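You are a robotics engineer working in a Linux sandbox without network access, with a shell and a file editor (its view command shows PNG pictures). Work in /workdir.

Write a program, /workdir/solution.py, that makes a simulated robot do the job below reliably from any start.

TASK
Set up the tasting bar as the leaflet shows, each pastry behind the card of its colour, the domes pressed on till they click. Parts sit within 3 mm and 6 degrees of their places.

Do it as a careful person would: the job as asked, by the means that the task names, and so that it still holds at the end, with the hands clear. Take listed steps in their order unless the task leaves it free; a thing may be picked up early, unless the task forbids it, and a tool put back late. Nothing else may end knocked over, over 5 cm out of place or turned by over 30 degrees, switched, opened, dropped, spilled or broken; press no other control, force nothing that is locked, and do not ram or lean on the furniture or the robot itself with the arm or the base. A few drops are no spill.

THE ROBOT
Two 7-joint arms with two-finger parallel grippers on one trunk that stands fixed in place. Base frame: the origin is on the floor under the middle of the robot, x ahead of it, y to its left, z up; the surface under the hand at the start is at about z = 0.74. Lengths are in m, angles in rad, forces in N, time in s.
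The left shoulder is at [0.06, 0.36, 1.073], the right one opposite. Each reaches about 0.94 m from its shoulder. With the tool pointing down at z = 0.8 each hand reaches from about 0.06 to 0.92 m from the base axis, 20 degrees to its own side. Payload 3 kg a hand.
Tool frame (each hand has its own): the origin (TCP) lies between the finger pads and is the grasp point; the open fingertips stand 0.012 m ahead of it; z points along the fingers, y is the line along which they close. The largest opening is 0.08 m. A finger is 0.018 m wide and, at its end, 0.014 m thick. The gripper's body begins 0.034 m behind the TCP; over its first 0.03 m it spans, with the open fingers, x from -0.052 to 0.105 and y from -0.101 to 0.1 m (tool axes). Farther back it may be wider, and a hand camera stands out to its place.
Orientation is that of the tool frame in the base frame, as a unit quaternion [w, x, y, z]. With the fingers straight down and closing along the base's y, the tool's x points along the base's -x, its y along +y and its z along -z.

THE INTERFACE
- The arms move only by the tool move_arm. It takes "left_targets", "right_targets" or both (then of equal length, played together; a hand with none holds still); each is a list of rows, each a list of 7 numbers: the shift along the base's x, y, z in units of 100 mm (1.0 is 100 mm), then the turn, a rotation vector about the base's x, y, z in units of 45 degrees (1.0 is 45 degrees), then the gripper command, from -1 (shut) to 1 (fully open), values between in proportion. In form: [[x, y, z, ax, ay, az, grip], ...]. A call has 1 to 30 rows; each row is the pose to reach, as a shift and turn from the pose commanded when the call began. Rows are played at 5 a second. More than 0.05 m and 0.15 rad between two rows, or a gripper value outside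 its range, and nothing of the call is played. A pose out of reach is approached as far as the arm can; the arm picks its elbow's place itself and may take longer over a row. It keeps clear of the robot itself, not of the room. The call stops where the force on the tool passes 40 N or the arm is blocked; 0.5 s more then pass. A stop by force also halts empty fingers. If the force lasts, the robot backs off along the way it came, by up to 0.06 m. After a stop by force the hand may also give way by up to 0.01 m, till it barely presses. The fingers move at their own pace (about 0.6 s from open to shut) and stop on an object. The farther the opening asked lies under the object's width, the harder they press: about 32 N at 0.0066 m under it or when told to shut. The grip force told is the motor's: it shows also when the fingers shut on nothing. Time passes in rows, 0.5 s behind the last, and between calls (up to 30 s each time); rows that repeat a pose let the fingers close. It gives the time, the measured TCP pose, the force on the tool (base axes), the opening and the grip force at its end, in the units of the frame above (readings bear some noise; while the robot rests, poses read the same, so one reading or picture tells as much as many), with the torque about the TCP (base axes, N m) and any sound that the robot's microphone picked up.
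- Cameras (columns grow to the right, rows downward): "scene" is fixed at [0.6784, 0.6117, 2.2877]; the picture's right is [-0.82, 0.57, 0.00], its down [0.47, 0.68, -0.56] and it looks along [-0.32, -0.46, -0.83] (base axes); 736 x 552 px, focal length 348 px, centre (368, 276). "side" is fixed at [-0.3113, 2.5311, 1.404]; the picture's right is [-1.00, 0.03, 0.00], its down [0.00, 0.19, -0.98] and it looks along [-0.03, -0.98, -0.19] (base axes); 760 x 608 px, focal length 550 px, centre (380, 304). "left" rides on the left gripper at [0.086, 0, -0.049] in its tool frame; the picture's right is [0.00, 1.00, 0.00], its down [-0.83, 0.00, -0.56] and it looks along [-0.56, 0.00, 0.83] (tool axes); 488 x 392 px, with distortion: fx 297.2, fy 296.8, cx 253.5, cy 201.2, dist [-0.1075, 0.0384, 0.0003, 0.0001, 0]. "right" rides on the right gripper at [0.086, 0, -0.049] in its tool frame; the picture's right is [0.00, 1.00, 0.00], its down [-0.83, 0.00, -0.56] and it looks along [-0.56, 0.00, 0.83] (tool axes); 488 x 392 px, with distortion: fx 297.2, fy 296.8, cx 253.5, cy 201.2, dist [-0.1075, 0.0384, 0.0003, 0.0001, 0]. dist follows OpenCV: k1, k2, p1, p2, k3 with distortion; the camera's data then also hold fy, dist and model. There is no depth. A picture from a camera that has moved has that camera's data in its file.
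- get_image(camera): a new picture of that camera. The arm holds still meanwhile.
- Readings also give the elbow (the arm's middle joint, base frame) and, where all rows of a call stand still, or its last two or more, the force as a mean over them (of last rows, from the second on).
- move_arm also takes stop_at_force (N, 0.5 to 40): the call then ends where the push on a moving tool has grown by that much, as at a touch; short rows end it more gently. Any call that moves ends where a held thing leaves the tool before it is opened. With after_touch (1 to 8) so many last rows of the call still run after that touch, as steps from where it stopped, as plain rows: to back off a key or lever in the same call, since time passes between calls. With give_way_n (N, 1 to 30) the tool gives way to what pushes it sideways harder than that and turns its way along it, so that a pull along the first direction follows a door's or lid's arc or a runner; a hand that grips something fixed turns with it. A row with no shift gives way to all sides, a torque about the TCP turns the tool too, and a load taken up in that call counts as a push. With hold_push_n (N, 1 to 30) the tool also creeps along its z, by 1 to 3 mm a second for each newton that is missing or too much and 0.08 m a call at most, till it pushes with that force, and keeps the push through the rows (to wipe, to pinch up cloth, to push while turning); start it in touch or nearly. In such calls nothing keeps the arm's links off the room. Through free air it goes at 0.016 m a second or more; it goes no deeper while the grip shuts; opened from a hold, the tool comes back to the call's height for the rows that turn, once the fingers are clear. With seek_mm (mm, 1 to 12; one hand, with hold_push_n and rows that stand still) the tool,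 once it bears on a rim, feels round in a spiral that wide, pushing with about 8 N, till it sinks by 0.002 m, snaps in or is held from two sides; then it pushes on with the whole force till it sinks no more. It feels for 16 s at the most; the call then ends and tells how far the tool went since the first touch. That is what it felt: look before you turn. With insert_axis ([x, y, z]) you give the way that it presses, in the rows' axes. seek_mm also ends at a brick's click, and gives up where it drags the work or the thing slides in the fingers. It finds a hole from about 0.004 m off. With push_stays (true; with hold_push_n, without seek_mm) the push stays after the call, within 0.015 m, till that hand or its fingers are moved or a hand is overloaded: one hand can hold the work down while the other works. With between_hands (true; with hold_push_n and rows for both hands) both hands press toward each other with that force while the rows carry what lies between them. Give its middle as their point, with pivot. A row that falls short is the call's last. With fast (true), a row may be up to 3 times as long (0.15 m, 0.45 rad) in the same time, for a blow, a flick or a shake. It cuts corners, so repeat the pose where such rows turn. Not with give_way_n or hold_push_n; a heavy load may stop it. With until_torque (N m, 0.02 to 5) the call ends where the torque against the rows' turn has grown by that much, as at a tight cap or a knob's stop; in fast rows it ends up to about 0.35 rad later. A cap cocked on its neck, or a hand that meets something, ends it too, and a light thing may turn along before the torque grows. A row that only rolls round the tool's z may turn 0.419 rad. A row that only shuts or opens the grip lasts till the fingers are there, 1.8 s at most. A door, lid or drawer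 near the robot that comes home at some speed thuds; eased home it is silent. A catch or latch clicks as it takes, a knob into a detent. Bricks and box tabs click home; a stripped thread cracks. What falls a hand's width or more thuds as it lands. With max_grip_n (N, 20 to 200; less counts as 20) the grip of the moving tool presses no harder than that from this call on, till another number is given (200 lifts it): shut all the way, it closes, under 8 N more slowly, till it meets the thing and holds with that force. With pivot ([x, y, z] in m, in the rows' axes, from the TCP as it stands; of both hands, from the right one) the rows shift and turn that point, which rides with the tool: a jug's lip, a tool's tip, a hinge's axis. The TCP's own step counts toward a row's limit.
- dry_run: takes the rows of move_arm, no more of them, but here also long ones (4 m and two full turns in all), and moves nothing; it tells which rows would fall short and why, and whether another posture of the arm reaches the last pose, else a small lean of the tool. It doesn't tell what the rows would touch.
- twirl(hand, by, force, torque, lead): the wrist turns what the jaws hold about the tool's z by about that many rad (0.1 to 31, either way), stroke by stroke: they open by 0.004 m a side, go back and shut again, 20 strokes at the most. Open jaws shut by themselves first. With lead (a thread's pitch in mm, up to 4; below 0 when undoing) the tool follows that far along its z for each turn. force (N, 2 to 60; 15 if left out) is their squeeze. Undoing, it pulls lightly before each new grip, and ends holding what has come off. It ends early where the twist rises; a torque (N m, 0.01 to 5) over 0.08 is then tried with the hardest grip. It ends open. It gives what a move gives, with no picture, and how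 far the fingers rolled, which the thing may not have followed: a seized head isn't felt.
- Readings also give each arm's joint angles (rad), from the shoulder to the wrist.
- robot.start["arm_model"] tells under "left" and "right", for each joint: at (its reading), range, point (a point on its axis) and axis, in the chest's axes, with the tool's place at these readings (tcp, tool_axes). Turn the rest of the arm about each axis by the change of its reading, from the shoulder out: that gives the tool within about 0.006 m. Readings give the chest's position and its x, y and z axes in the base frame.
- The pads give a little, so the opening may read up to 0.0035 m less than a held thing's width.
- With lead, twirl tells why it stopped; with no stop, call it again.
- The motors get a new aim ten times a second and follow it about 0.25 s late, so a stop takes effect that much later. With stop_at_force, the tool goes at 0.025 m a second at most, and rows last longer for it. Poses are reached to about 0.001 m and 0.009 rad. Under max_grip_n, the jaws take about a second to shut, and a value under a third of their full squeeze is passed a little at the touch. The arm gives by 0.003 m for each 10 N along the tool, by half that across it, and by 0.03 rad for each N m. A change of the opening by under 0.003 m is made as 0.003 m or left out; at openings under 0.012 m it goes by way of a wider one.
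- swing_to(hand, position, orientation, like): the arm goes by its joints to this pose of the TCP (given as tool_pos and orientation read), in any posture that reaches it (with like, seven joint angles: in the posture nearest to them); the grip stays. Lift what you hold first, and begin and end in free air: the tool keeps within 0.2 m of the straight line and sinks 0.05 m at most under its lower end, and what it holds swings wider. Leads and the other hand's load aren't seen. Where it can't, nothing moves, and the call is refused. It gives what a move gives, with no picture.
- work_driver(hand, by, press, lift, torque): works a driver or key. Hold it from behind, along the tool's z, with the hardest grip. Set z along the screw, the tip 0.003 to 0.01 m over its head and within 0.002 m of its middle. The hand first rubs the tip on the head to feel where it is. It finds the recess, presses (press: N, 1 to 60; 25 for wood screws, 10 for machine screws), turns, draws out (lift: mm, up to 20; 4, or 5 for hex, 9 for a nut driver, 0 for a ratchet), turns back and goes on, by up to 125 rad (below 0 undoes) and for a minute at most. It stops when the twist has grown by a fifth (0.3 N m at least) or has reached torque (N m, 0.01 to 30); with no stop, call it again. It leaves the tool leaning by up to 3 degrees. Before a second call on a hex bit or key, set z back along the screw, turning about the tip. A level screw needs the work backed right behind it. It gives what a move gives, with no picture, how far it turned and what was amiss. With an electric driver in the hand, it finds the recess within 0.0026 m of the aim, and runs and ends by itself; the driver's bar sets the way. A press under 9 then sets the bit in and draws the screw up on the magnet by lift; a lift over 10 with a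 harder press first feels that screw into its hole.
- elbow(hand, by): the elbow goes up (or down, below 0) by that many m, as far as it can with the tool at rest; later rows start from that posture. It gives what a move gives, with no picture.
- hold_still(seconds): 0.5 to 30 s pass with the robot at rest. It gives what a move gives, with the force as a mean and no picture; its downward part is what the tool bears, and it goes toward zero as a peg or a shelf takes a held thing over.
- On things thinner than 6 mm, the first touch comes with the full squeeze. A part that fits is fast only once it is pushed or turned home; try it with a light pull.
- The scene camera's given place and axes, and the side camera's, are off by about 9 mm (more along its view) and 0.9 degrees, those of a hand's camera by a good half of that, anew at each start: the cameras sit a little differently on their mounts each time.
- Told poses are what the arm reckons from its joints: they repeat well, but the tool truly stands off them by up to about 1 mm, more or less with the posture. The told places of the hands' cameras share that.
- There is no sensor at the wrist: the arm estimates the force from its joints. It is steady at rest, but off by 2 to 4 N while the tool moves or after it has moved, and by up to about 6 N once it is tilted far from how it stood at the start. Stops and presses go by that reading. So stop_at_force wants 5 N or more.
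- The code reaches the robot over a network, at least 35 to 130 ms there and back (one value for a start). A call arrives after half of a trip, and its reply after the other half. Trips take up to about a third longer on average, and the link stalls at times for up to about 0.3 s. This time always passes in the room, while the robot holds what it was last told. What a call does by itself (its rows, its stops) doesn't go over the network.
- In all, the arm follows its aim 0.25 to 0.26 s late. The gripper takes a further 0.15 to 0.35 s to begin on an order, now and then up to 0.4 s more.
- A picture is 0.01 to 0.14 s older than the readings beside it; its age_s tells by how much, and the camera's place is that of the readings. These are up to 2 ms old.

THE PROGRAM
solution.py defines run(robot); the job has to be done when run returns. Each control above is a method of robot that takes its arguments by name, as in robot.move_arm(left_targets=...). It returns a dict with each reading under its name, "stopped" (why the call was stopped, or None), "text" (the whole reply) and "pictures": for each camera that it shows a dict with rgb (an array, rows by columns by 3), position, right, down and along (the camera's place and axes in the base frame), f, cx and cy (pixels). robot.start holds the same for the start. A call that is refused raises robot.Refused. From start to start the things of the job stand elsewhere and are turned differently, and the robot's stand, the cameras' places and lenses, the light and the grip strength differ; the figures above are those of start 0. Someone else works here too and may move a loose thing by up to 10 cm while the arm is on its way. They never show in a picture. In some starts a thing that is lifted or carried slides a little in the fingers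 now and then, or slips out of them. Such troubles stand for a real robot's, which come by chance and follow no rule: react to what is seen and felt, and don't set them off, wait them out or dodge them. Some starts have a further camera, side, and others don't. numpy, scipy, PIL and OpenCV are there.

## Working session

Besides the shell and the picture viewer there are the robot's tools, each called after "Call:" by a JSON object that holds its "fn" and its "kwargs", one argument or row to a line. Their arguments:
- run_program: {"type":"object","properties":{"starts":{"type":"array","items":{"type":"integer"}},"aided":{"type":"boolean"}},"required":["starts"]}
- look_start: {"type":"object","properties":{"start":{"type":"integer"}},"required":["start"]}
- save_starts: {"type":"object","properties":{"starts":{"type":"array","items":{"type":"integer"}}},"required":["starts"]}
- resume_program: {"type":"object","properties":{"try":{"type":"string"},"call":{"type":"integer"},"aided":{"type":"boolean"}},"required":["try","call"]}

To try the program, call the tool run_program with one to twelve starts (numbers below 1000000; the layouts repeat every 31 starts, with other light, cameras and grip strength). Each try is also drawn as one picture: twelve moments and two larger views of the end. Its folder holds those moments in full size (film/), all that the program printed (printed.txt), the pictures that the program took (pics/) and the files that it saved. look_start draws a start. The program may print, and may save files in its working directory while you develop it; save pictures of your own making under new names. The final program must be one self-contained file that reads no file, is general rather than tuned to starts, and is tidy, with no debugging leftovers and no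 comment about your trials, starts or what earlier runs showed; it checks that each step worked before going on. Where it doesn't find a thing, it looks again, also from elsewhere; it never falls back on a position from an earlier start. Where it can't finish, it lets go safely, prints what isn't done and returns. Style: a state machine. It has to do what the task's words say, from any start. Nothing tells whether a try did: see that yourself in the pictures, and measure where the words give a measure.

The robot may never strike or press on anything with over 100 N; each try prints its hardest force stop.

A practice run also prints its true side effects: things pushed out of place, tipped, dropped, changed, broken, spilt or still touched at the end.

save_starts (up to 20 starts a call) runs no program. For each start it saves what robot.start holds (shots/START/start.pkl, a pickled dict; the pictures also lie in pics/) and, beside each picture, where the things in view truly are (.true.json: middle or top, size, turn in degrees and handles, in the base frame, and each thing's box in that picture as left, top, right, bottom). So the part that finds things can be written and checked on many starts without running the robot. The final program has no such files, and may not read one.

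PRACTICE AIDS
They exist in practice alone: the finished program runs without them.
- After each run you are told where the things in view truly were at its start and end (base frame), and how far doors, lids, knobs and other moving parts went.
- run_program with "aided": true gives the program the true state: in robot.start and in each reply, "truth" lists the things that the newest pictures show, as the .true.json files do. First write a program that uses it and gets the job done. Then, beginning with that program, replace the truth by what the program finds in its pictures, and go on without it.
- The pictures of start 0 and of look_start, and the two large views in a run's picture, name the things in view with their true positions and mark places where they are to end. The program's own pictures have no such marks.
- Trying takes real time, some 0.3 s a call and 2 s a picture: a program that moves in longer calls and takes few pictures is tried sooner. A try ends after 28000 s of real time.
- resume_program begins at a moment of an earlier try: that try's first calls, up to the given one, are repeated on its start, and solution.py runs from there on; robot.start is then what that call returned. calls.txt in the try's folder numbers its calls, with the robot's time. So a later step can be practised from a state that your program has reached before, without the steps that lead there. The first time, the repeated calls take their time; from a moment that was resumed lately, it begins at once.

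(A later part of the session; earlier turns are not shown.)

```bash
cd /workdir && cat dev/src/00_head* dev/src/02_parts* dev/src/05_arm*
```

```text
"""Sets up the tasting bar: cups, pastries, domes, cards, toothpick pot, rods and sign, in the leaflet's order.

The hand cameras are calibrated on the finger pads and the board. Parts are spotted by colour and measured by
fitting their outlines; a planner picks the hand, the grip and a clear path; a state machine does and checks each step.
"""
import copy
import itertools
import math
from collections import namedtuple
from enum import Enum, auto

import cv2
import numpy as np
from scipy.optimize import least_squares
from scipy.spatial.transform import Rotation

DEG = math.pi / 180
UP = np.array([0.0, 0.0, 1.0])
TOOL_DOWN = np.diag([-1.0, 1.0, -1.0])


# ---------------------------------------------------------------- geometry (metres, radians)

def unit(v):
    v = np.asarray(v, float)
    return v / np.maximum(np.linalg.norm(v, axis=-1, keepdims=True), 1e-12)


def wrap(angle, period=2 * math.pi):
    return (angle + period / 2) % period - period / 2


def turn(rotation_vector):
    return cv2.Rodrigues(np.array(rotation_vector, float))[0]


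def corners(x, y, z):
    return np.array(list(itertools.product(x, y, z)), float)


class Frame:
    """A place and three axes. Calling it takes points from its own axes to those it is given in."""

    def __init__(self, origin, axes=np.eye(3)):
        self.origin, self.axes = np.array(origin, float), axes

    def __call__(self, points):
        return np.asarray(points, float) @ self.axes.T + self.origin

    def __matmul__(self, other):
        return Frame(self(other.origin), self.axes @ other.axes)

    def local(self, points):
        return (np.asarray(points, float) - self.origin) @ self.axes

    def inverse(self):
        return Frame(-self.origin @ self.axes, self.axes.T)

    def moved(self, change):
        """This frame after a shift and a turn (six numbers) in its own axes."""
        return self @ Frame(change[:3], turn(change[3:]))

    @property
    def yaw(self):
        return math.atan2(self.axes[1, 0], self.axes[0, 0])

    @property
    def tilt(self):
        return math.acos(np.clip(self.axes[2, 2], -1, 1))


def upright(place, yaw=0.0):
    return Frame(place, turn(yaw * UP))


def apart(a, b):
    """The distance of two places as seen from above."""
    return math.hypot(a[0] - b[0], a[1] - b[1])


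def pose_at(point, yaw, pitch=0.0, roll=0.0):
    """A tool pose. Yaw counts whole turns; pitch leans the tool about its closing axis, camera side up."""
    return np.array([point[0], point[1], point[2], yaw, pitch, roll], float)


def tool_axes(poses):
    return Rotation.from_euler('ZYX', np.asarray(poses)[..., 3:]).as_matrix() @ TOOL_DOWN


def tool_frame(pose):
    return Frame(pose[:3], tool_axes(pose))


def tool_pose(frame, near_yaw):
    yaw, pitch, roll = Rotation.from_matrix(frame.axes @ TOOL_DOWN).as_euler('ZYX')
    return pose_at(frame.origin, near_yaw + wrap(yaw - near_yaw), pitch, roll)


def raised(poses, by):
    return poses + np.array([0, 0, by, 0, 0, 0])


# ---------------------------------------------------------------- the table and the board

TABLE_Z = 0.74
WORK_X, WORK_Y = (0.22, 1.02), (-0.74, 0.78)

# The board's x runs from left to right as its front shows it, its y from the front to the back.
BOARD_HALF, BOARD_TOP = (0.2, 0.0725), 0.03
WELL_X, WELL_Y = (-0.145, -0.067, 0.011, 0.089), -0.0005
SLOT_Y = -0.0525
POT_WELL_X = 0.165
HOLE_X, HOLE_Y = (-0.1, 0.1), 0.0545
FLAVOURS = ('green', 'yellow', 'purple', 'brown')       # from left to right, as the leaflet shows them


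class Solid:
    """An upright box with rounded corners in its frame; without half widths it is a cylinder."""

    def __init__(self, frame, half, radius, low, high):
        self.frame, self.half, self.radius, self.low, self.high = frame, half, radius, low, high
        angle = np.arange(12) * math.pi / 6
        ring = radius * np.c_[np.cos(angle), np.sin(angle), 0 * angle]
        box = corners({-half[0], half[0]}, {-half[1], half[1]}, (low, high))
        self.hull = frame((box[:, None] + ring).reshape(-1, 3))
        self.bounds = self.hull.min(axis=0), self.hull.max(axis=0)

    def distance(self, points):
        p = self.frame.local(points)
        x, y = np.abs(p[..., 0]) - self.half[0], np.abs(p[..., 1]) - self.half[1]
        side = np.hypot(np.maximum(x, 0), np.maximum(y, 0)) + np.minimum(np.maximum(x, y), 0) - self.radius
        end = np.maximum(self.low - p[..., 2], p[..., 2] - self.high)
        return np.hypot(np.maximum(side, 0), np.maximum(end, 0)) + np.minimum(np.maximum(side, end), 0)


# ---------------------------------------------------------------- the arms

ROWS_A_SECOND, MOST_ROWS = 5, 30
FULL_OPENING = 0.08


class Link:
    """The connection to the robot; keeps the newest readings and the sounds heard."""

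    def __init__(self, robot):
        self.robot, self.readings, self.sounds = robot, robot.start, []

    def call(self, control, **arguments):
        reply = getattr(self.robot, control)(**arguments)
        if 'left_tool_pos' in reply:
            self.readings = reply
        if reply.get('heard'):
            self.sounds.append(str(reply['heard']))
        return reply


class Arm:
    """One arm with its gripper and its hand camera."""

    def __init__(self, link, name):
        self.link, self.name = link, name
        self.side = 1.0 if name == 'left' else -1.0
        start = link.robot.start
        model = start['arm_model'][name]
        self.shoulder = np.array(start['chest position']) + model['point'][0]
        self.yaw_range = model['range'][6]
        self.yaw, self.asked_opening, self.camera = 0.0, FULL_OPENING, None
        self.park = pose_at((0.42, 0.48 * self.side, 1.12), 0.0, 15 * DEG)

    def read(self, what):
        return np.array(self.link.readings[f'{self.name}_{what}'], float)

    @property
    def tool(self):
        return Frame(self.read('tool_pos'), Rotation.from_quat(np.roll(self.read('orientation'), -1)).as_matrix())

    @property
    def pose(self):
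        return tool_pose(self.tool, self.yaw)

    @property
    def opening(self):
        return float(self.read('grip_width'))

    @property
    def push(self):
        """The upward force on the tool."""
        return float(self.read('ft_force')[2])

    def rows(self, shifts, turns):
        grip = float(np.clip(2 * self.asked_opening / FULL_OPENING - 1, -1, 1))
        return {f'{self.name}_targets': [[*row, grip] for row in np.c_[shifts * 10, turns / (45 * DEG)].tolist()]}

    def rows_to(self, poses):
        tool = self.tool
        return self.rows(poses[:, :3] - tool.origin, Rotation.from_matrix(tool_axes(poses) @ tool.axes.T).as_rotvec())

    def play(self, poses, **options):
        """Plays these poses, one a row. Returns why the arm stopped early, or None."""
        for part in np.array_split(np.array(poses), math.ceil(len(poses) / MOST_ROWS)):
            stopped = self.link.call('move_arm', **self.rows_to(part), **options)['stopped']
            self.yaw = min(part[:, 3], key=lambda yaw: abs(wrap(yaw - self.pose[3])))
            if stopped:
                return stopped
        return None

    def move(self, *waypoints, speed=0.18, **options):
        """Goes through the waypoints in straight lines and comes to rest."""
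        poses = spaced([self.pose, *waypoints], speed / ROWS_A_SECOND, 0.125)
        return self.play(poses + [poses[-1]], **options)

    def lower(self, goal, force, step=0.004):
        """Goes down the goal's upright line until it is there or touches something; returns the height left.

        The force is estimated and may jump in free air, so a touch counts when it repeats at the same height.
        """
        last_stop = math.inf
        while True:
            height = self.pose[2] - goal[2]
            heights = np.linspace(height, 0, max(1, math.ceil(height / step)) + 1)[1:]
            stopped = self.play([raised(goal, z) for z in heights], stop_at_force=force)
            height = self.pose[2] - goal[2]
            if not stopped or height < 0.0012 or height > last_stop - 0.001:
                return height
            last_stop = height

    def nudge(self, shift, **options):
        """Shifts the commanded pose, also while the tool presses on something."""
        shifts = np.outer([0.5, 1, 1], shift)
        return self.link.call('move_arm', **self.rows(shifts, 0 * shifts), **options)

    def set_opening(self, opening, **options):
        self.asked_opening = opening
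        self.nudge(np.zeros(3), **options)

    def can_follow(self, waypoints):
        """Asks the robot whether the arm can go through these waypoints from where it is."""
        poses = [a + (b - a) * t for a, b in itertools.pairwise([self.pose, *waypoints])
                 for t in np.linspace(0, 1, math.ceil(abs(b[3] - a[3]) / (100 * DEG) + 1e-9) + 1)[1:]]
        try:
            return 'fall short' not in self.link.call('dry_run', **self.rows_to(np.array(poses)))['text']
        except self.link.robot.Refused:
            return False

    def look(self):
        picture = self.link.call('get_image', camera=self.name)['pictures'][self.name]
        self.camera = self.camera or Camera(picture, self.tool)
        return View(picture, self.camera, self.opening)


def spaced(waypoints, shift_step, turn_step):
    """Poses along the waypoints, at most one step apart, with a soft start and stop on each leg."""
    poses = []
    for a, b in itertools.pairwise(waypoints):
        steps = max(np.linalg.norm(b[:3] - a[:3]) / shift_step, np.linalg.norm(b[3:] - a[3:]) / turn_step)
        weights = np.ones(1) if steps < 0.5 else np.r_[0.5, np.ones(math.ceil(steps - 1 + 1e-9)), 0.5]
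        if steps > 0.01 or not poses:
            poses += [a + (b - a) * t for t in np.cumsum(weights) / weights.sum()]
    return poses
```

```bash
cd /workdir && cat dev/src/10_view* dev/src/15_edges* dev/src/20_board* dev/src/22_leaflet*
```

```text
# ---------------------------------------------------------------- pictures

class Camera:
    """What is known about a hand camera: its told seat in the tool, the correction to it, its colour cast."""

    def __init__(self, picture, tool):
        self.seat = tool.inverse() @ told_frame(picture)
        self.correction = np.zeros(6)
        self.table_tint = None


def told_frame(picture):
    u, _, vt = np.linalg.svd(np.array([picture['right'], picture['down'], picture['along']], float).T)
    return Frame(picture['position'], u @ vt)


class View:
    """One picture of a hand camera, with its colours scaled so that the table top is (1, 1, 1)."""

    def __init__(self, picture, camera, opening):
        self.camera, self.opening = camera, opening
        self.told = told_frame(picture)
        self.tool = self.told @ camera.seat.inverse()
        self.focal = np.array([picture['f'], picture.get('fy', picture['f'])])
        self.centre = np.array([picture['cx'], picture['cy']])
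        self.dist = np.array(picture.get('dist', np.zeros(5)), float)
        self.clear = np.ones(picture['rgb'].shape[:2], np.uint8)
        self.update()
        rgb = cv2.GaussianBlur(picture['rgb'].astype(np.float32), (0, 0), 0.6) + 4.0
        self.colour = rgb / self.table_colour(rgb)
        log = np.log(cv2.GaussianBlur(self.colour, (0, 0), 0.7))
        self.light, self.red, self.yellow = log.mean(axis=2), log[..., 0] - log[..., 1], log[..., 1] - log[..., 2]

    def correct(self, correction):
        self.frame = self.told.moved(correction)
        self.place = self.frame.origin

    def update(self):
        """Applies the camera's correction and leaves out the fingers."""
        self.correct(self.camera.correction)
        self.clear[:] = 1
        for side in (1, -1):
            for piece in finger_pieces(side, self.opening):
                self.hide(self.tool(piece))

    def table_colour(self, rgb):
        x, y = np.meshgrid(np.arange(*WORK_X, 0.005), np.arange(*WORK_Y, 0.005))
        pixels = self.project(np.stack([x, y, 0 * x + TABLE_Z], -1))
        seen = np.log(sample(rgb, np.vstack([pixels[self.sees(pixels)], self.centre])))
        tints = -np.diff(seen, axis=1)
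        tint = np.median(tints, axis=0) if self.camera.table_tint is None else self.camera.table_tint
        level = np.median(seen[:, 1])
        for radius in ((0.15, 0.08, 0.05) if self.camera.table_tint is None else (0.04,)):
            near = np.linalg.norm(tints - tint, axis=1) < radius
            if near.sum() > 0.1 * len(near):
                tint, level = np.median(tints[near], axis=0), np.median(seen[near, 1])
        if self.camera.table_tint is None:
            self.camera.table_tint = tint
        return np.exp(level + np.array([tint[0], 0, -tint[1]])).astype(np.float32)

    def hide(self, points, margin=3):
        """Leaves out what lies behind the convex body with these corner points."""
        hull = cv2.convexHull(np.clip(self.project(points), -2000, 2000).round().astype(np.int32))
        cv2.fillConvexPoly(self.clear, hull, 0)
        cv2.polylines(self.clear, [hull], True, 0, 2 * margin + 1)

    def without(self, solids):
        """A copy that also leaves out these solids."""
        view = copy.copy(self)
        view.clear = self.clear.copy()
        for solid in solids:
            points = solid.hull[self.frame.local(solid.hull)[:, 2] > 0.005]
            if len(points) > 2:
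                view.hide(points, 1)
        return view

    def project(self, points):
        """Pixels of points; those behind the camera or far off its axis land outside the picture."""
        q = self.frame.local(points)
        depth = np.maximum(q[..., 2], 1e-4)
        x, y = np.clip(q[..., 0] / depth, -9, 9), np.clip(q[..., 1] / depth, -9, 9)
        r2 = np.minimum(x * x + y * y, 2.5)
        k1, k2, p1, p2, k3 = self.dist
        gain = 1 + r2 * (k1 + r2 * (k2 + r2 * k3))
        xy = np.stack([x * gain + 2 * p1 * x * y + p2 * (r2 + 2 * x * x),
                       y * gain + p1 * (r2 + 2 * y * y) + 2 * p2 * x * y], -1)
        return xy * self.focal + self.centre

    def rays(self, pixels):
        k = np.array([[self.focal[0], 0, self.centre[0]], [0, self.focal[1], self.centre[1]], [0, 0, 1]])
        n = cv2.undistortPointsIter(np.asarray(pixels, float).reshape(-1, 1, 2), k, self.dist, None, None,
                                    (cv2.TERM_CRITERIA_COUNT, 15, 0)).reshape(-1, 2)
        return unit(np.c_[n, np.ones(len(n))] @ self.frame.axes.T)

    def on_level(self, pixels, z):
        d = self.rays(pixels)
        return self.place + d * ((z - self.place[2]) / np.minimum(d[:, 2], -1e-3))[:, None]

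    def inside(self, pixels, margin=2.0):
        rows, columns = self.clear.shape
        return np.all((pixels > margin) & (pixels < np.array([columns, rows]) - 1 - margin), axis=-1)

    def sees(self, pixels, margin=2.0):
        """Which pixels lie in the picture and clear of the fingers and of what they hold."""
        return self.inside(pixels, margin) & (sample(self.clear, pixels) > 0)


def sample(image, pixels):
    """The image's values at any array of pixels."""
    flat = np.asarray(pixels, np.float32).reshape(-1, 2)
    padded = np.pad(flat, ((0, 256 - len(flat) % 256), (0, 0))).reshape(-1, 256, 2)
    out = cv2.remap(image, padded, None, cv2.INTER_LINEAR, borderMode=cv2.BORDER_REPLICATE)
    return out.reshape((-1,) + image.shape[2:])[:len(flat)].reshape(pixels.shape[:-1] + image.shape[2:])


def finger_pieces(side, opening):
    """A finger as two convex pieces, in the tool frame."""
    inner = opening / 2
    tip = corners((-0.009, 0.0095), (inner, inner + 0.0145), (-0.007, 0.0095))
    shank = np.vstack([corners((-0.009, 0.0105), (inner + 0.007, inner + 0.016), (-0.007,)),
                       corners((-0.011, 0.011), (inner + 0.010, inner + 0.028), (-0.030,))])
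    return [piece * [1, side, 1] for piece in (tip, shank)]


# ---------------------------------------------------------------- fitting outlines to pictures
# An outline is an array with a row per edge point: place, outward normal, tangent, and the mix of
# (red, green, blue) that rises outward across the edge.

LIGHTER = np.array([1, 1, 1]) / 3


def edge_line(a, b, normal, count, mix):
    a, b = np.array(a, float), np.array(b, float)
    places = a + (b - a) * np.linspace(0, 1, count)[:, None]
    return np.hstack([places, np.tile(np.r_[normal, unit(b - a), mix], (count, 1))])


def edge_ring(centre, radius, count, mix):
    angle = np.arange(count) * 2 * math.pi / count
    out = np.c_[np.cos(angle), np.sin(angle), 0 * angle]
    return np.hstack([np.array(centre) + radius * out, out, np.cross(UP, out), np.tile(mix, (count, 1))])


def revolved(profile, count=32):
    """The corner points of a round body, from (radius, height) pairs."""
    return np.vstack([edge_ring((0, 0, z), radius, count, LIGHTER)[:, :3] for radius, z in profile])


def silhouette(points, eye, count, mix):
    """The outline of the convex body with these corner points, as seen from the eye."""
    look = unit(points.mean(axis=0) - eye)
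    right = unit(np.cross(look, (0.3, 0.1, 1.0)))
    flat = (points - eye) @ np.c_[right, np.cross(look, right)] / ((points - eye) @ look)[:, None]
    order = cv2.convexHull((flat * 1000).astype(np.float32), returnPoints=False).ravel()
    order = np.r_[order, order[0]]
    run = np.r_[0, np.cumsum(np.linalg.norm(np.diff(flat[order], axis=0), axis=1))]
    at = np.interp((np.arange(count) + 0.5) / count * run[-1], run, np.arange(len(run)))
    a, b = points[order[at.astype(int)]], points[order[at.astype(int) + 1]]
    places = a + (b - a) * (at % 1)[:, None]
    normals = unit(np.cross(b - a, places - eye))
    normals *= np.sign(np.sum(normals * (places - points.mean(axis=0)), axis=1))[:, None]
    return np.hstack([places, normals, unit(np.cross(places - eye, normals)), np.tile(mix, (count, 1))])


def facing(outline, eye):
    """How far each edge's normal points toward the eye, from -1 to 1."""
    return np.sum(unit(eye - outline[:, :3]) * outline[:, 3:6], axis=1)


class Match:
    """The edges of a picture that lie within `reach` pixels of an outline."""

    def __init__(self, view, outline, frame, reach, colour=None):
        pixels = view.project(frame(outline[:, :3]))
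        along = unit(view.project(frame(outline[:, :3] + outline[:, 6:9] * 1e-4)) - pixels)
        across = np.c_[-along[:, 1], along[:, 0]]
        outward = view.project(frame(outline[:, :3] + outline[:, 3:6] * 1e-4)) - pixels
        across *= np.where(np.sum(outward * across, axis=1) < 0, -1, 1)[:, None]
        offsets = np.arange(-reach - 1, reach + 1.01, 0.5)
        scan = pixels[:, None] + offsets[:, None] * across[:, None]
        image = view.colour if colour is None else colour
        profile = sum(sample(image, scan + k * along[:, None]) for k in (-1, 0, 1)) / 3
        level = np.sum(profile * outline[:, None, 9:], axis=2) / (0.15 + profile.mean(axis=(1, 2)))[:, None]
        slope = level[:, 2:] - level[:, :-2]
        peak, row = 1 + np.argmax(slope[:, 1:-1], axis=1), np.arange(len(outline))
        before, top, after = slope[row, peak - 1], slope[row, peak], slope[row, peak + 1]
        fine = np.clip(0.5 * (before - after) / np.minimum(before - 2 * top + after, -1e-9), -1, 1)
        found = pixels + (offsets[peak + 1] + 0.5 * fine)[:, None] * across
        visible = view.sees if colour is None else view.inside
        seen = visible(pixels) & visible(found)
        good = seen & (top > 0.03) & (top >= before) & (top >= after)
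        self.view, self.seen = view, int(seen.sum())
        self.points, self.found, self.across = outline[good, :3], found[good], across[good]

    def misses(self, frame):
        return np.sum((self.view.project(frame(self.points)) - self.found) * self.across, axis=1)


def solve(misses, start, slack, reach):
    """Robust least squares over the unknowns that have some slack; the slack also ties them to zero."""
    free, scale = np.flatnonzero(slack), max(0.6, reach / 4)

    def filled(x):
        full = np.zeros(len(slack))
        full[free] = x * slack[free]
        return full

    def residuals(x):
        e = misses(filled(x))
        return np.r_[np.sign(e) * scale * np.sqrt(np.log1p((e / scale) ** 2)), x]

    return filled(least_squares(residuals, start[free] / slack[free], ftol=1e-4, x_scale=1.0, max_nfev=25).x)


Fit = namedtuple('Fit', 'frame share count')


def fit_body(views, shape, frame, slack, reaches=(8, 4, 2), about=None, start=np.zeros(6)):
    """Fits a body's outline to the views; the slack is given in the axes `about` (by default its own).

    Returns its frame, the share of its visible outline that fits, and the count of these edge points.
    """
    about = about or frame
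    held, change, slack = about.inverse() @ frame, np.array(start, float), np.array(slack, float)
    for reach in reaches:
        frame = about.moved(change) @ held
        matches = [Match(view, shape(frame.local(view.place)), frame, reach) for view in views]

        def misses(trial):
            trial_frame = about.moved(trial) @ held
            return np.concatenate([match.misses(trial_frame) for match in matches])

        change = solve(misses, change, slack, reach)
    count = int(np.sum(np.abs(misses(change)) < 1.2))
    return Fit(about.moved(change) @ held, count / max(1, sum(match.seen for match in matches)), count)


# ---------------------------------------------------------------- spotting things by their colour
# A patch is a rounded rectangle at some height that a colour test fills, with a rim round it that it leaves empty.

Patch = namedtuple('Patch', 'test height half radius rim')


def level_map(views, test, grid, z):
    """On the level z: 1 where the views pass the test, -1 where they fail it, 0 where none sees the place."""
    points = np.dstack([*grid, np.full(grid[0].shape, z)])
    total, weights = np.zeros(grid[0].shape), np.zeros(grid[0].shape)
    for view in views:
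        distance2 = np.sum((points - view.place) ** 2, axis=2)
        near = distance2 < 0.7 ** 2
        pixels = view.project(points[near])
        weight = view.sees(pixels) / distance2[near] ** 2
        total[near] += weight * (2 * sample(test(view).astype(np.float32), pixels) - 1)
        weights[near] += weight
    return (total / np.maximum(weights, 1e-9)).astype(np.float32)


def spot(views, patches, level, window, step, yaw_step, least, most):
    """Scores and coarse frames of up to `most` bodies that stand on the level, best first; window is (centre, half width)."""
    spans = [WORK_X, WORK_Y] if window is None else [(c - window[1], c + window[1]) for c in window[0][:2]]
    grid = np.meshgrid(*[np.arange(*span, step) for span in spans], indexing='ij')
    maps = [level_map(views, patch.test, grid, level + patch.height) for patch in patches]
    yaws = np.arange(0, math.pi, yaw_step) if yaw_step else [0.0]
    best, best_yaw = np.full(grid[0].shape, -1.0), np.zeros(grid[0].shape)
    for yaw in yaws:
        scores = []
        for patch, evidence in zip(patches, maps):
            n = int((math.hypot(*patch.half) + patch.radius + patch.rim) / step) + 1
            gx, gy = np.meshgrid(*[np.arange(-n, n + 1) * step] * 2, indexing='ij')
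            c, s = math.cos(yaw), math.sin(yaw)
            beyond = np.hypot(np.maximum(np.abs(c * gx + s * gy) - patch.half[0], 0),
                              np.maximum(np.abs(c * gy - s * gx) - patch.half[1], 0)) - patch.radius
            core, rim = beyond <= 0, (beyond > 0) & (beyond < patch.rim)
            kernel = (core / core.sum() - rim / rim.sum()) / 2
            scores.append(cv2.filter2D(evidence, -1, kernel, borderType=cv2.BORDER_CONSTANT))
        score = (np.min(scores, axis=0) * 3 + np.mean(scores, axis=0)) / 4
        best_yaw[score > best] = yaw
        best = np.maximum(best, score)
    found = []
    spacing = max(0.03, max(patch.half[0] for patch in patches))
    while len(found) < most and best.max() > least:
        at = np.unravel_index(np.argmax(best), best.shape)
        found.append((best[at], upright((grid[0][at], grid[1][at], level), best_yaw[at])))
        best[np.hypot(grid[0] - grid[0][at], grid[1] - grid[1][at]) < spacing] = -1
    return found


# ---------------------------------------------------------------- the board and the cameras' calibration

OFF_BOARD = np.array([-1.0, 0.0, 1.0])
PAD_FRONT, PAD_THICK, PAD_TIP, PAD_ROOT = 0.009, 0.009, 0.0088, -0.0062


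def board_rim(eye):
    """The top edges of the board that stand against the table."""
    (x, y), z = BOARD_HALF, BOARD_TOP
    rim = np.vstack([edge_line((-x + 0.005, s * y, z), (x - 0.005, s * y, z), (0, s, 0), 50, OFF_BOARD) for s in (1, -1)]
                    + [edge_line((s * x, -y + 0.005, z), (s * x, y - 0.005, z), (s, 0, 0), 30, OFF_BOARD) for s in (1, -1)])
    return rim[facing(rim, eye) < -0.01]


def board_outline(eye):
    z = BOARD_TOP - 0.0008
    cuts = [edge_ring((POT_WELL_X, WELL_Y, z), 0.0178, 24, LIGHTER)]
    cuts += [edge_ring((x, HOLE_Y, z), 0.005, 12, LIGHTER) for x in HOLE_X]
    for x in WELL_X:
        cuts.append(edge_ring((x, WELL_Y, z), 0.027, 24, LIGHTER))
        for s in (1, -1):
            y = SLOT_Y + s * 0.002
            cuts.append(edge_line((x - 0.022, y, z), (x + 0.022, y, z), (0, s, 0), 8, LIGHTER))
            cuts.append(edge_line((x + s * 0.0255, SLOT_Y - 0.0005, z), (x + s * 0.0255, SLOT_Y + 0.0005, z),
                                  (s, 0, 0), 3, LIGHTER))
    cuts = np.vstack(cuts)
    return np.vstack([board_rim(eye), cuts[np.abs(facing(cuts, eye)) < unit(eye - cuts[:, :3])[:, 2]]])


def pad_outline(opening):
    """The edges of the two black finger pads, in the tool frame."""
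    lines = []
    for s in (1, -1):
        inner, outer = s * opening / 2, s * (opening / 2 + PAD_THICK)
        lines += [
            edge_line((PAD_FRONT, outer, PAD_ROOT + 0.002), (PAD_FRONT, outer, PAD_TIP - 0.002), (0, s, 0), 12, LIGHTER),
            edge_line((PAD_FRONT, inner + s * 0.001, PAD_TIP), (PAD_FRONT, outer - s * 0.002, PAD_TIP), (0, 0, 1), 10, LIGHTER),
            edge_line((-PAD_FRONT, inner + s * 0.001, PAD_ROOT), (-PAD_FRONT, inner + s * 0.005, PAD_ROOT), (0, 0, -1), 8, LIGHTER),
            edge_line((-PAD_FRONT, inner, PAD_ROOT + 0.001), (-PAD_FRONT, inner, PAD_ROOT + 0.004), (0, -s, 0), 6, LIGHTER)]
    return np.vstack(lines)


def find_pads(views):
    """The shift of the camera that puts the pads where a coarse search finds them in the views' mean."""
    view = views[0]
    light = cv2.GaussianBlur(np.log(np.mean([v.colour.mean(axis=2) for v in views], axis=0)), (0, 0), 1.5)
    outline = pad_outline(view.opening)
    step = np.arange(-0.018, 0.0181, 0.0015)
    shifts = corners(step, step, 1.5 * step)
    view.correct(np.zeros(6))
    sides = [view.tool(outline[:, :3] + s * 0.0018 * outline[:, 3:6]) for s in (1, -1)]
    outer, inner = [sample(light, view.project(p - (shifts @ view.told.axes.T)[:, None])) for p in sides]
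    return shifts[np.argmax(np.clip(outer - inner, -0.5, 0.8).mean(axis=1))]


def is_board(view):
    return (view.red > 0.16) & (view.yellow > 0.03) & (view.red + view.yellow > 0.3)


def spot_board(views):
    """A coarse frame of the board, its front told from its back by the dark slots; None if it isn't seen."""
    found = spot(views, [Patch(is_board, BOARD_TOP, BOARD_HALF, 0, 0.02)], TABLE_Z, None, 0.004, 2 * DEG, 0.3, 1)
    if not found:
        return None
    board = fit_body(views, board_rim, found[0][1], (0.02, 0.02, 0, 0, 0, 0.1), (10, 5)).frame
    slots = corners(np.add.outer(WELL_X, np.linspace(-0.02, 0.02, 9)).ravel(), [SLOT_Y], [BOARD_TOP])
    across = np.linspace(-0.008, 0.008, 17)[:, None, None] * np.array([0, 1, 0])

    def slot_depth(trial):
        depth = 0.0
        for view in views:
            pixels = view.project(trial(slots + across))
            light = sample(view.light, pixels)
            depth += np.sum((np.median(light, axis=0) - light.min(axis=0))[view.sees(pixels).all(axis=0)])
        return depth

    return max((upright(board.origin, board.yaw + half_turn) for half_turn in (0, math.pi)), key=slot_depth)


def calibrate(views, coarse):
    """Corrects one camera's seat from its finger pads and the board. Returns the fit of the board."""
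    camera, first = views[0].camera, views[0]
    mean = np.mean([view.colour for view in views], axis=0)
    unknowns = np.r_[camera.correction, np.zeros(6)]
    slack = np.array([0.02, 0.02, 0.02, 0.03, 0.03, 0.03, 0.05, 0.05, 0.02, 0, 0, 0.1])
    for reach in (10, 5, 3, 2):
        board, shape = coarse.moved(unknowns[6:]), board_rim if reach > 3 else board_outline
        pads = Match(first, pad_outline(first.opening), first.tool, max(3, reach * 0.6), mean)
        matches = [Match(view, shape(board.local(view.place)), board, reach) for view in views]

        def misses(trial):
            for view in views:
                view.correct(trial[:6])
            trial_board = coarse.moved(trial[6:])
            return np.concatenate([match.misses(trial_board) for match in matches] + [pads.misses(first.tool)] * 3)

        unknowns = solve(misses, unknowns, slack, reach)
        count = int(np.sum(np.abs(misses(unknowns)) < 1.0))
        camera.correction = unknowns[:6]
        for view in views:
            view.update()
    return Fit(coarse.moved(unknowns[6:]), count / (sum(match.seen for match in matches) + 3 * pads.seen), count)


# ---------------------------------------------------------------- the leaflet on its stand

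LEAFLET_HALF, LEAFLET_LENGTH, LEAFLET_LEAN = 0.21, 0.303, 30 * DEG
OFF_WHITE = np.array([0.3, -0.3, -1.0])


def is_paper(view):
    return (view.red < -0.035) & (view.red > -0.17) & (view.yellow < -0.02) & (view.yellow > -0.2) & (view.light > -0.25)


def on_leaflet(across, up):
    """Points of the sheet in its own frame: x to the right as it is read, y to the back."""
    return corners(across, up, [0]) @ turn((math.pi / 2 - LEAFLET_LEAN, 0, 0)).T + 0.004 * UP


def leaflet_outline(eye):
    a, b, c, d = on_leaflet((-LEAFLET_HALF, LEAFLET_HALF), (0, 0.2))
    return np.vstack([edge_line(a, c, unit(a - b), 60, OFF_WHITE), edge_line(a, b, (-1, 0, 0), 30, OFF_WHITE),
                      edge_line(c, d, (1, 0, 0), 30, OFF_WHITE)])


def find_leaflet(views):
    """The frame of the middle of the leaflet's lower edge, or None if no leaflet faces the robot."""
    across, up = np.linspace(-0.2, 0.2, 9), np.linspace(0.006, 0.12, 4)
    inner = on_leaflet(across, up)
    outer = np.vstack([on_leaflet(across, [-0.012]), on_leaflet((-0.222, 0.222), up)])
    xs, ys = np.arange(0.7, 1.2, 0.008), np.arange(-0.8, 0.8, 0.008)
    grid = np.meshgrid(xs, ys, indexing='ij')
    maps = {z: level_map(views, is_paper, grid, TABLE_Z + z) for z in np.unique(np.r_[inner[:, 2], outer[:, 2]])}

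    def evidence(points, yaw):
        return np.mean([np.roll(maps[z], (-round(x / 0.008), -round(y / 0.008)), (0, 1))
                        for (x, y), z in zip((points @ turn(yaw * UP).T)[:, :2], points[:, 2])], axis=0)

    yaws = np.arange(-114, -65, 3) * DEG
    scores = np.array([evidence(inner, yaw) - evidence(outer, yaw) for yaw in yaws])
    k, i, j = np.unravel_index(np.argmax(scores), scores.shape)
    if scores[k, i, j] < 0.5:
        return None
    coarse = upright((xs[i], ys[j], TABLE_Z), yaws[k])
    return fit_body(views, leaflet_outline, coarse, (0.02, 0.02, 0, 0, 0, 0.1), (12, 6, 3)).frame
```

```bash
cd /workdir && cat dev/src/25_looks* dev/src/30_scene*
```

```text
# ---------------------------------------------------------------- the loose parts
# Tints are (log red/green, log green/blue, log lightness) against the table top.

PASTRY_TINTS = {'green': (-0.35, 0.35, -0.29), 'yellow': (0.05, 0.51, 0.0),
                'purple': (0.18, -0.58, -0.24), 'brown': (0.18, 0.07, -0.68)}
GLAZE_TINT = (0.22, 0.34, -0.27)
OFF_TEAL = np.array([1.0, -0.6, -0.4])
OFF_CARD = {'green': (1, -0.8, 0), 'yellow': (-0.3, -0.3, 1), 'purple': (0, 1, -0.8), 'brown': LIGHTER}
FLAVOUR_TESTS = {
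    'green': lambda view: (view.red < -0.17) & (view.yellow > 0.15),
    'yellow': lambda view: (view.yellow > 0.42) & (np.abs(view.red - 0.04) < 0.12),
    'purple': lambda view: (view.yellow < -0.22) & (view.red > 0.0),
    'brown': lambda view: (view.red > 0.08) & (np.abs(view.yellow - 0.06) < 0.1) & (view.light < -0.45)}


def tint_colour(tint):
    log = np.array([tint[0], 0.0, -tint[1]])
    return np.exp(log - log.mean() + tint[2])


def is_white(view):
    return (view.red < -0.035) & (view.yellow < -0.03) & (view.red > -0.2) & (view.light > -0.6)


def is_teal(view):
    return (view.red < -0.25) & (view.yellow < 0.08)


def is_black(view):
    return (view.light < -1.0) & (view.red < 0.1)


def is_brass(view):
    return (view.yellow > 0.25) & (view.red > -0.08) & (view.red < 0.15) & (view.light < -0.15)


def is_glaze(view):
    return (view.red > 0.13) & (view.yellow > 0.2) & (view.yellow < 0.5)


def is_dark_spot(view):
    return (view.light < cv2.blur(view.light, (31, 31)) - 0.15) & (view.red > 0.0) & (np.abs(view.yellow - 0.12) < 0.18)


def is_wood(view):
    return (view.red > -0.05) & (view.yellow > -0.06) & (view.light > -1.0)


# A grip: the opening to come with, the height of the fingertips over the part's underside, the tool's yaw to the
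# part, the grasp point's shift along the tool's x, and a cost.
Grip = namedtuple('Grip', 'opening tips yaw shift cost', defaults=(0.0, 0.0, 0.0))


class Part:
    """A loose part of the bar. Its frame stands in the middle of its underside."""
    name = ''
    half, radius, height = (0.0, 0.0), 0.0, 0.0
    stands_at = 0.0         # its underside over the table where it is laid out
    seated_at = 0.0         # its underside over the table in its place on the board
    sunk = 0.0              # how deep it sits in that place
    drop = 0.0              # how far over that place it has to be let go
    yaw_step = 0.0          # of the search; 0 for round parts
    grips = ()
    width = 0.0             # between the fingers
    squeeze_to, grip_force = 0.0, 200.0
    flip_cost = 0.0         # of setting it down with its back to the front

    def __init__(self, flavour=None):
        self.flavour = flavour
        self.frame = None   # None while it isn't known where it is
        self.seat = None    # its place on the board, once it is there

    def __str__(self):
        return f'{self.flavour} {self.name}' if self.flavour else self.name

    def solids(self, frame):
        return [Solid(frame, self.half, self.radius, 0.0, self.height)]

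    def patches(self):
        raise NotImplementedError

    def outline(self, eye):
        raise NotImplementedError

    def held_outline(self, eye):
        return self.outline(eye)

    def sunk_outline(self, eye):
        """What shows of the outline where the part sits in a well, a slot or a holder."""
        outline = self.outline(eye)
        return outline[outline[:, 2] > self.sunk]


class Cup(Part):
    name, radius, height, seated_at, sunk = 'cup', 0.026, 0.02, 0.022, 0.008
    grips, width, grip_force = [Grip(0.068, 0.011)], 0.051, 20.0
    BODY = revolved([(0.0238, 0), (0.0258, 0.003), (0.0258, 0.02)])

    def patches(self):
        return [Patch(is_white, 0.02, (0, 0), 0.026, 0.01)]

    def outline(self, eye):
        if unit(eye)[2] > 0.93:
            return np.vstack([edge_ring((0, 0, 0.0197), 0.026, 48, OFF_WHITE), edge_ring((0, 0, 0.0197), 0.0233, 48, -OFF_WHITE)])
        return silhouette(self.BODY, eye, 80, OFF_WHITE)


class Pastry(Part):
    name, radius, height, stands_at, seated_at, sunk = 'pastry', 0.0195, 0.0244, 0.004, 0.027, 0.015
    grips, drop = [Grip(0.056, 0.011), Grip(0.046, 0.011, cost=1.0)], 0.006
    width, squeeze_to, grip_force = 0.034, 0.034, 20.0
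    BODY = revolved([(0.0165, 0), (0.0191, 0.0042), (0.0191, 0.0202), (0.0143, 0.0244)])

    def patches(self):
        dough = FLAVOUR_TESTS[self.flavour]
        return [Patch(is_glaze, 0.024, (0, 0), 0.008, 0.008),
                Patch(lambda view: dough(view) | is_glaze(view), 0.022, (0, 0), 0.019, 0.008),
                Patch(lambda view: ~dough(view), 0.024, (0, 0), 0.009, 0.008)]

    def outline(self, eye, squeeze=1.0):
        dough = tint_colour(PASTRY_TINTS[self.flavour])
        glaze = edge_ring((0, 0, self.height), 0.009, 50, unit(dough - tint_colour(GLAZE_TINT)))
        glaze[:, 1] *= squeeze
        return np.vstack([glaze, silhouette(self.BODY * [1, squeeze, 1], eye, 50, unit(dough.mean() - dough))])

    def held_outline(self, eye):
        return self.outline(eye, 0.87)


class Dome(Part):
    name, radius, height, seated_at, sunk = 'dome', 0.0295, 0.04, 0.038, 0.005
    grips, width = [Grip(0.04, 0.029)], 0.0145
    KNOB = revolved([(0.0074, 0.03), (0.0074, 0.039), (0.0065, 0.04)])

    def solids(self, frame):
        return [Solid(frame, self.half, self.radius, 0.0, 0.025), Solid(frame, self.half, 0.0075, 0.025, self.height)]

    def patches(self):
        return [Patch(is_teal, 0.035, (0, 0), 0.008, 0.008)]

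    def outline(self, eye):
        knob = silhouette(self.KNOB, eye, 60, OFF_TEAL)
        return knob[(knob[:, 2] > 0.0301) | (knob[:, 3:5] @ unit(eye[:2]) < 0.3 * np.linalg.norm(knob[:, 3:5], axis=1))]


class Card(Part):
    name, half, height, stands_at, seated_at, sunk = 'card', (0.025, 0.0015), 0.036, 0.01, 0.018, 0.012
    yaw_step, grip_force, flip_cost = 10 * DEG, 20.0, 20.0
    grips, width = [Grip(0.064, 0.019, yaw=90 * DEG)], 0.05
    SHEET = corners((-0.025, 0.025), (-0.0015, 0.0015), (0, 0.036))

    def patches(self):
        test = is_dark_spot if self.flavour == 'brown' else FLAVOUR_TESTS[self.flavour]
        return [Patch(test, 0.032, (0.023, 0), 0.003, 0.012)]

    def outline(self, eye):
        return silhouette(self.SHEET, eye, 100, np.array(OFF_CARD[self.flavour]))


class Pot(Part):
    name, radius, height, seated_at, sunk = 'toothpick pot', 0.017, 0.066, 0.016, 0.014
    grips, width = [Grip(0.056, 0.031)], 0.033
    BODY = revolved([(0.0153, 0), (0.0168, 0.002), (0.0168, 0.046)])

    def patches(self):
        return [Patch(is_brass, z, (0, 0), 0.016, 0.01) for z in (0.018, 0.034)]

    def outline(self, eye):
        return silhouette(self.BODY, eye, 80, np.array([0.0, -1.0, 1.0]))


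class Rod(Part):
    name, radius, height, stands_at, seated_at, sunk = 'rod', 0.008, 0.131, 0.008, 0.014, 0.016
    grips, width = [Grip(0.04, 0.1)], 0.015
    SHAFT = revolved([(0.0077, 0.017), (0.0077, 0.1185)])

    def solids(self, frame):
        return [Solid(frame, self.half, 0.004, 0.0, self.height), Solid(frame, self.half, self.radius, 0.017, 0.119)]

    def patches(self):
        return [Patch(is_black, z, (0, 0), 0.007, 0.008) for z in (0.03, 0.065, 0.1)]

    def outline(self, eye):
        return silhouette(self.SHAFT, eye, 120, LIGHTER)


class Sign(Part):
    name, half, height, seated_at, sunk, yaw_step = 'sign', (0.12, 0.009), 0.045, 0.133, 0.012, 4 * DEG
    width = 0.018
    grips = [Grip(opening, tips, shift=shift, cost=cost + 20 * shift) for shift in (0.046, 0.055, 0.064, 0.073)
             for opening, tips, cost in ((0.04, 0.025, 0.0), (0.028, 0.029, 2.0))]
    BLOCK = corners((-0.12, 0.12), (-0.009, 0.009), (0, 0.045))

    def patches(self):
        return [Patch(is_teal, 0.04, (0.12, 0.009), 0, 0.015)]

    def outline(self, eye):
        return silhouette(self.BLOCK, eye, 240, OFF_TEAL)

    def sunk_outline(self, eye):
        return self.outline(eye)


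class Seat:
    """A place on the board, and the places that have to be filled before it."""

    def __init__(self, kind, x, y, flavour=None, needs=()):
        self.kind, self.flavour, self.needs = kind, flavour, needs
        self.frame = upright((x, y, kind.seated_at))

    def takes(self, part):
        return isinstance(part, self.kind) and part.flavour == self.flavour


def list_seats():
    """The places in the order of the leaflet's steps."""
    cups = [Seat(Cup, x, WELL_Y) for x in WELL_X]
    pastries = [Seat(Pastry, x, WELL_Y, flavour, [cup]) for x, flavour, cup in zip(WELL_X, FLAVOURS, cups)]
    domes = [Seat(Dome, x, WELL_Y, needs=[pastry]) for x, pastry in zip(WELL_X, pastries)]
    cards = [Seat(Card, x, SLOT_Y, flavour) for x, flavour in zip(WELL_X, FLAVOURS)]
    rods = [Seat(Rod, x, HOLE_Y) for x in HOLE_X]
    return cups + pastries + domes + cards + [Seat(Pot, POT_WELL_X, WELL_Y)] + rods + [Seat(Sign, 0.0, HOLE_Y, needs=rods)]


# ---------------------------------------------------------------- where everything is

Holder = namedtuple('Holder', 'kind margin half_width height')
HOLDERS = (Holder(Pastry, 0.045, 0.036, 0.009), Holder(Card, 0.045, 0.016, 0.023), Holder(Rod, 0.022, 0.018, 0.025))


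class Scene:
    """What is known about the things on the table."""

    def __init__(self):
        self.board = self.leaflet = None
        self.holders = {}
        self.parts = ([Sign(), Pot()] + [Cup() for _ in WELL_X] + [Pastry(flavour) for flavour in FLAVOURS]
                      + [Dome() for _ in WELL_X] + [Rod() for _ in HOLE_X] + [Card(flavour) for flavour in FLAVOURS])

    def move_board(self, frame):
        self.board = frame
        for part in self.parts:
            if part.seat:
                part.frame = frame @ part.seat.frame

    def furniture(self):
        """The board, the leaflet with its stand, and the tray, rack and stand that the parts are laid out in."""
        solids = list(self.holders.values())
        if self.board:
            solids.append(Solid(self.board, BOARD_HALF, 0.0, 0.0, BOARD_TOP))
        if self.leaflet:
            sheet = self.leaflet.moved((0, 0, 0.004, -LEAFLET_LEAN, 0, 0)).moved((0, 0.05, 0, 0, 0, 0))
            solids.append(Solid(sheet, (LEAFLET_HALF, 0.05), 0.002, 0.0, LEAFLET_LENGTH))
        return solids

    def solids(self, but=None):
        return self.furniture() + [solid for part in self.parts if part.frame and part is not but
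                                   for solid in part.solids(part.frame)]

    def note_holders(self):
        """Infers each holder from the parts that stand in it."""
        for holder in HOLDERS:
            places = [part.frame.origin for part in self.parts if isinstance(part, holder.kind) and part.frame
                      and not part.seat and abs(part.frame.origin[2] - TABLE_Z - part.stands_at) < 0.002]
            old = self.holders.get(holder)
            if len(places) > 1 and (old is None or old.distance(np.array(places)).max() > 0):
                a, b = max(itertools.combinations(places, 2), key=lambda pair: apart(*pair))
                frame = upright((*(a + b)[:2] / 2, TABLE_Z), math.atan2(b[1] - a[1], b[0] - a[0]))
                self.holders[holder] = Solid(frame, (apart(a, b) / 2 + holder.margin, holder.half_width), 0.0, 0.0, holder.height)

    def clear_of(self, view, part, frame):
        """The view without what is hidden by other parts that stand between the camera and this frame."""
        distance = np.linalg.norm(frame((0, 0, part.height)) - view.place)
        return view.without([solid for other in self.parts if other is not part and other.frame and not isinstance(other, Dome)
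                             and np.linalg.norm(other.frame((0, 0, other.height)) - view.place) < distance - 0.01
                             for solid in other.solids(other.frame)])

    def measure(self, part, views, frame, reaches=(8, 4, 2)):
        """Fits a standing part near this frame to the nearest views that show it."""
        top = frame((0, 0, 0.6 * part.height))
        near = sorted((view for view in views if view.inside(view.project(top))), key=lambda view: np.linalg.norm(view.place - top))
        near = [self.clear_of(view, part, frame) for view in near[:4]]
        if not near:
            return Fit(frame, 0.0, 0)
        shape = part.sunk_outline if frame.origin[2] > TABLE_Z + 0.006 else part.outline
        return fit_body(near, shape, frame, (0.01, 0.01, 0, 0, 0, part.yaw_step), reaches)

    def is_free(self, part, frame):
        """Whether this place lies clear of the other known parts, the board and the leaflet."""
        middle = frame((0, 0, part.height / 2))
        others = [solid for other in self.parts if other is not part and other.frame for solid in other.solids(other.frame)]
        if self.board and frame.origin[2] < TABLE_Z + 0.012:
            others.append(Solid(self.board, BOARD_HALF, 0.0, 0.0, 1.0))
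        if self.leaflet:
            others.append(Solid(self.leaflet.moved((0, 0.2, 0, 0, 0, 0)), (LEAFLET_HALF, 0.2), 0.0, 0.0, 1.0))
        return all(solid.distance(middle) > 0.6 * part.radius + 0.002 for solid in others)

    def candidates(self, part, views, level, window=None):
        """Where such parts may stand on this level: (merit, frame), best first."""
        found = []
        for score, frame in spot(views, part.patches(), level, window, 0.002, part.yaw_step, 0.15, 8):
            if self.is_free(part, frame):
                fit = self.measure(part, views, frame)
                if fit.count > 12:
                    found.append((fit.share * math.sqrt(score) * (1.0 if window else on_table(views, frame)), facing_robot(fit.frame)))
        return sorted(found, key=lambda entry: -entry[0])

    def find_near(self, part, views, frame, reach):
        """The frame of the part if it stands within reach of this frame and on its level, else None."""
        found = self.candidates(part, views, frame.origin[2], (frame.origin, reach + part.radius + max(part.half) + 0.02))
        found = [(merit / (1 + apart(at.origin, frame.origin) / 0.05), at) for merit, at in found if merit > LEAST_MERIT]
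        return max(found, key=lambda entry: entry[0])[1] if found else None

    def find_missing(self, views):
        """Looks for every part whose place isn't known, where such parts are laid out."""
        for _, group in itertools.groupby([part for part in self.parts if not part.frame], key=str):
            group = list(group)
            found = self.candidates(group[0], views, TABLE_Z + group[0].stands_at)
            for part, (merit, frame) in zip(group, found):
                if merit > LEAST_MERIT:
                    part.frame = frame
        self.note_holders()


LEAST_MERIT = 0.3


def facing_robot(frame):
    """The frame, or the one turned half round, so that its front (-y) looks toward the robot."""
    return frame if frame.axes[0, 1] >= 0 else frame.moved((0, 0, 0, 0, 0, math.pi))


def on_table(views, frame):
    """From 0 to 1: how surely this place is seen from several sides with wood, not the floor, round it."""
    ring = frame(edge_ring((0, 0, 0), 0.06, 24, LIGHTER)[:, :3])
    votes = [sample(is_wood(view).astype(np.float32), pixels)[view.sees(pixels)]
             for view in views for pixels in [view.project(ring)]]
    sides = sum(len(vote) > 12 for vote in votes)
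    return min(1.0, np.concatenate(votes).mean() / 0.65) * (1.0 if sides > 1 else 0.8) if sides else 0.0
```

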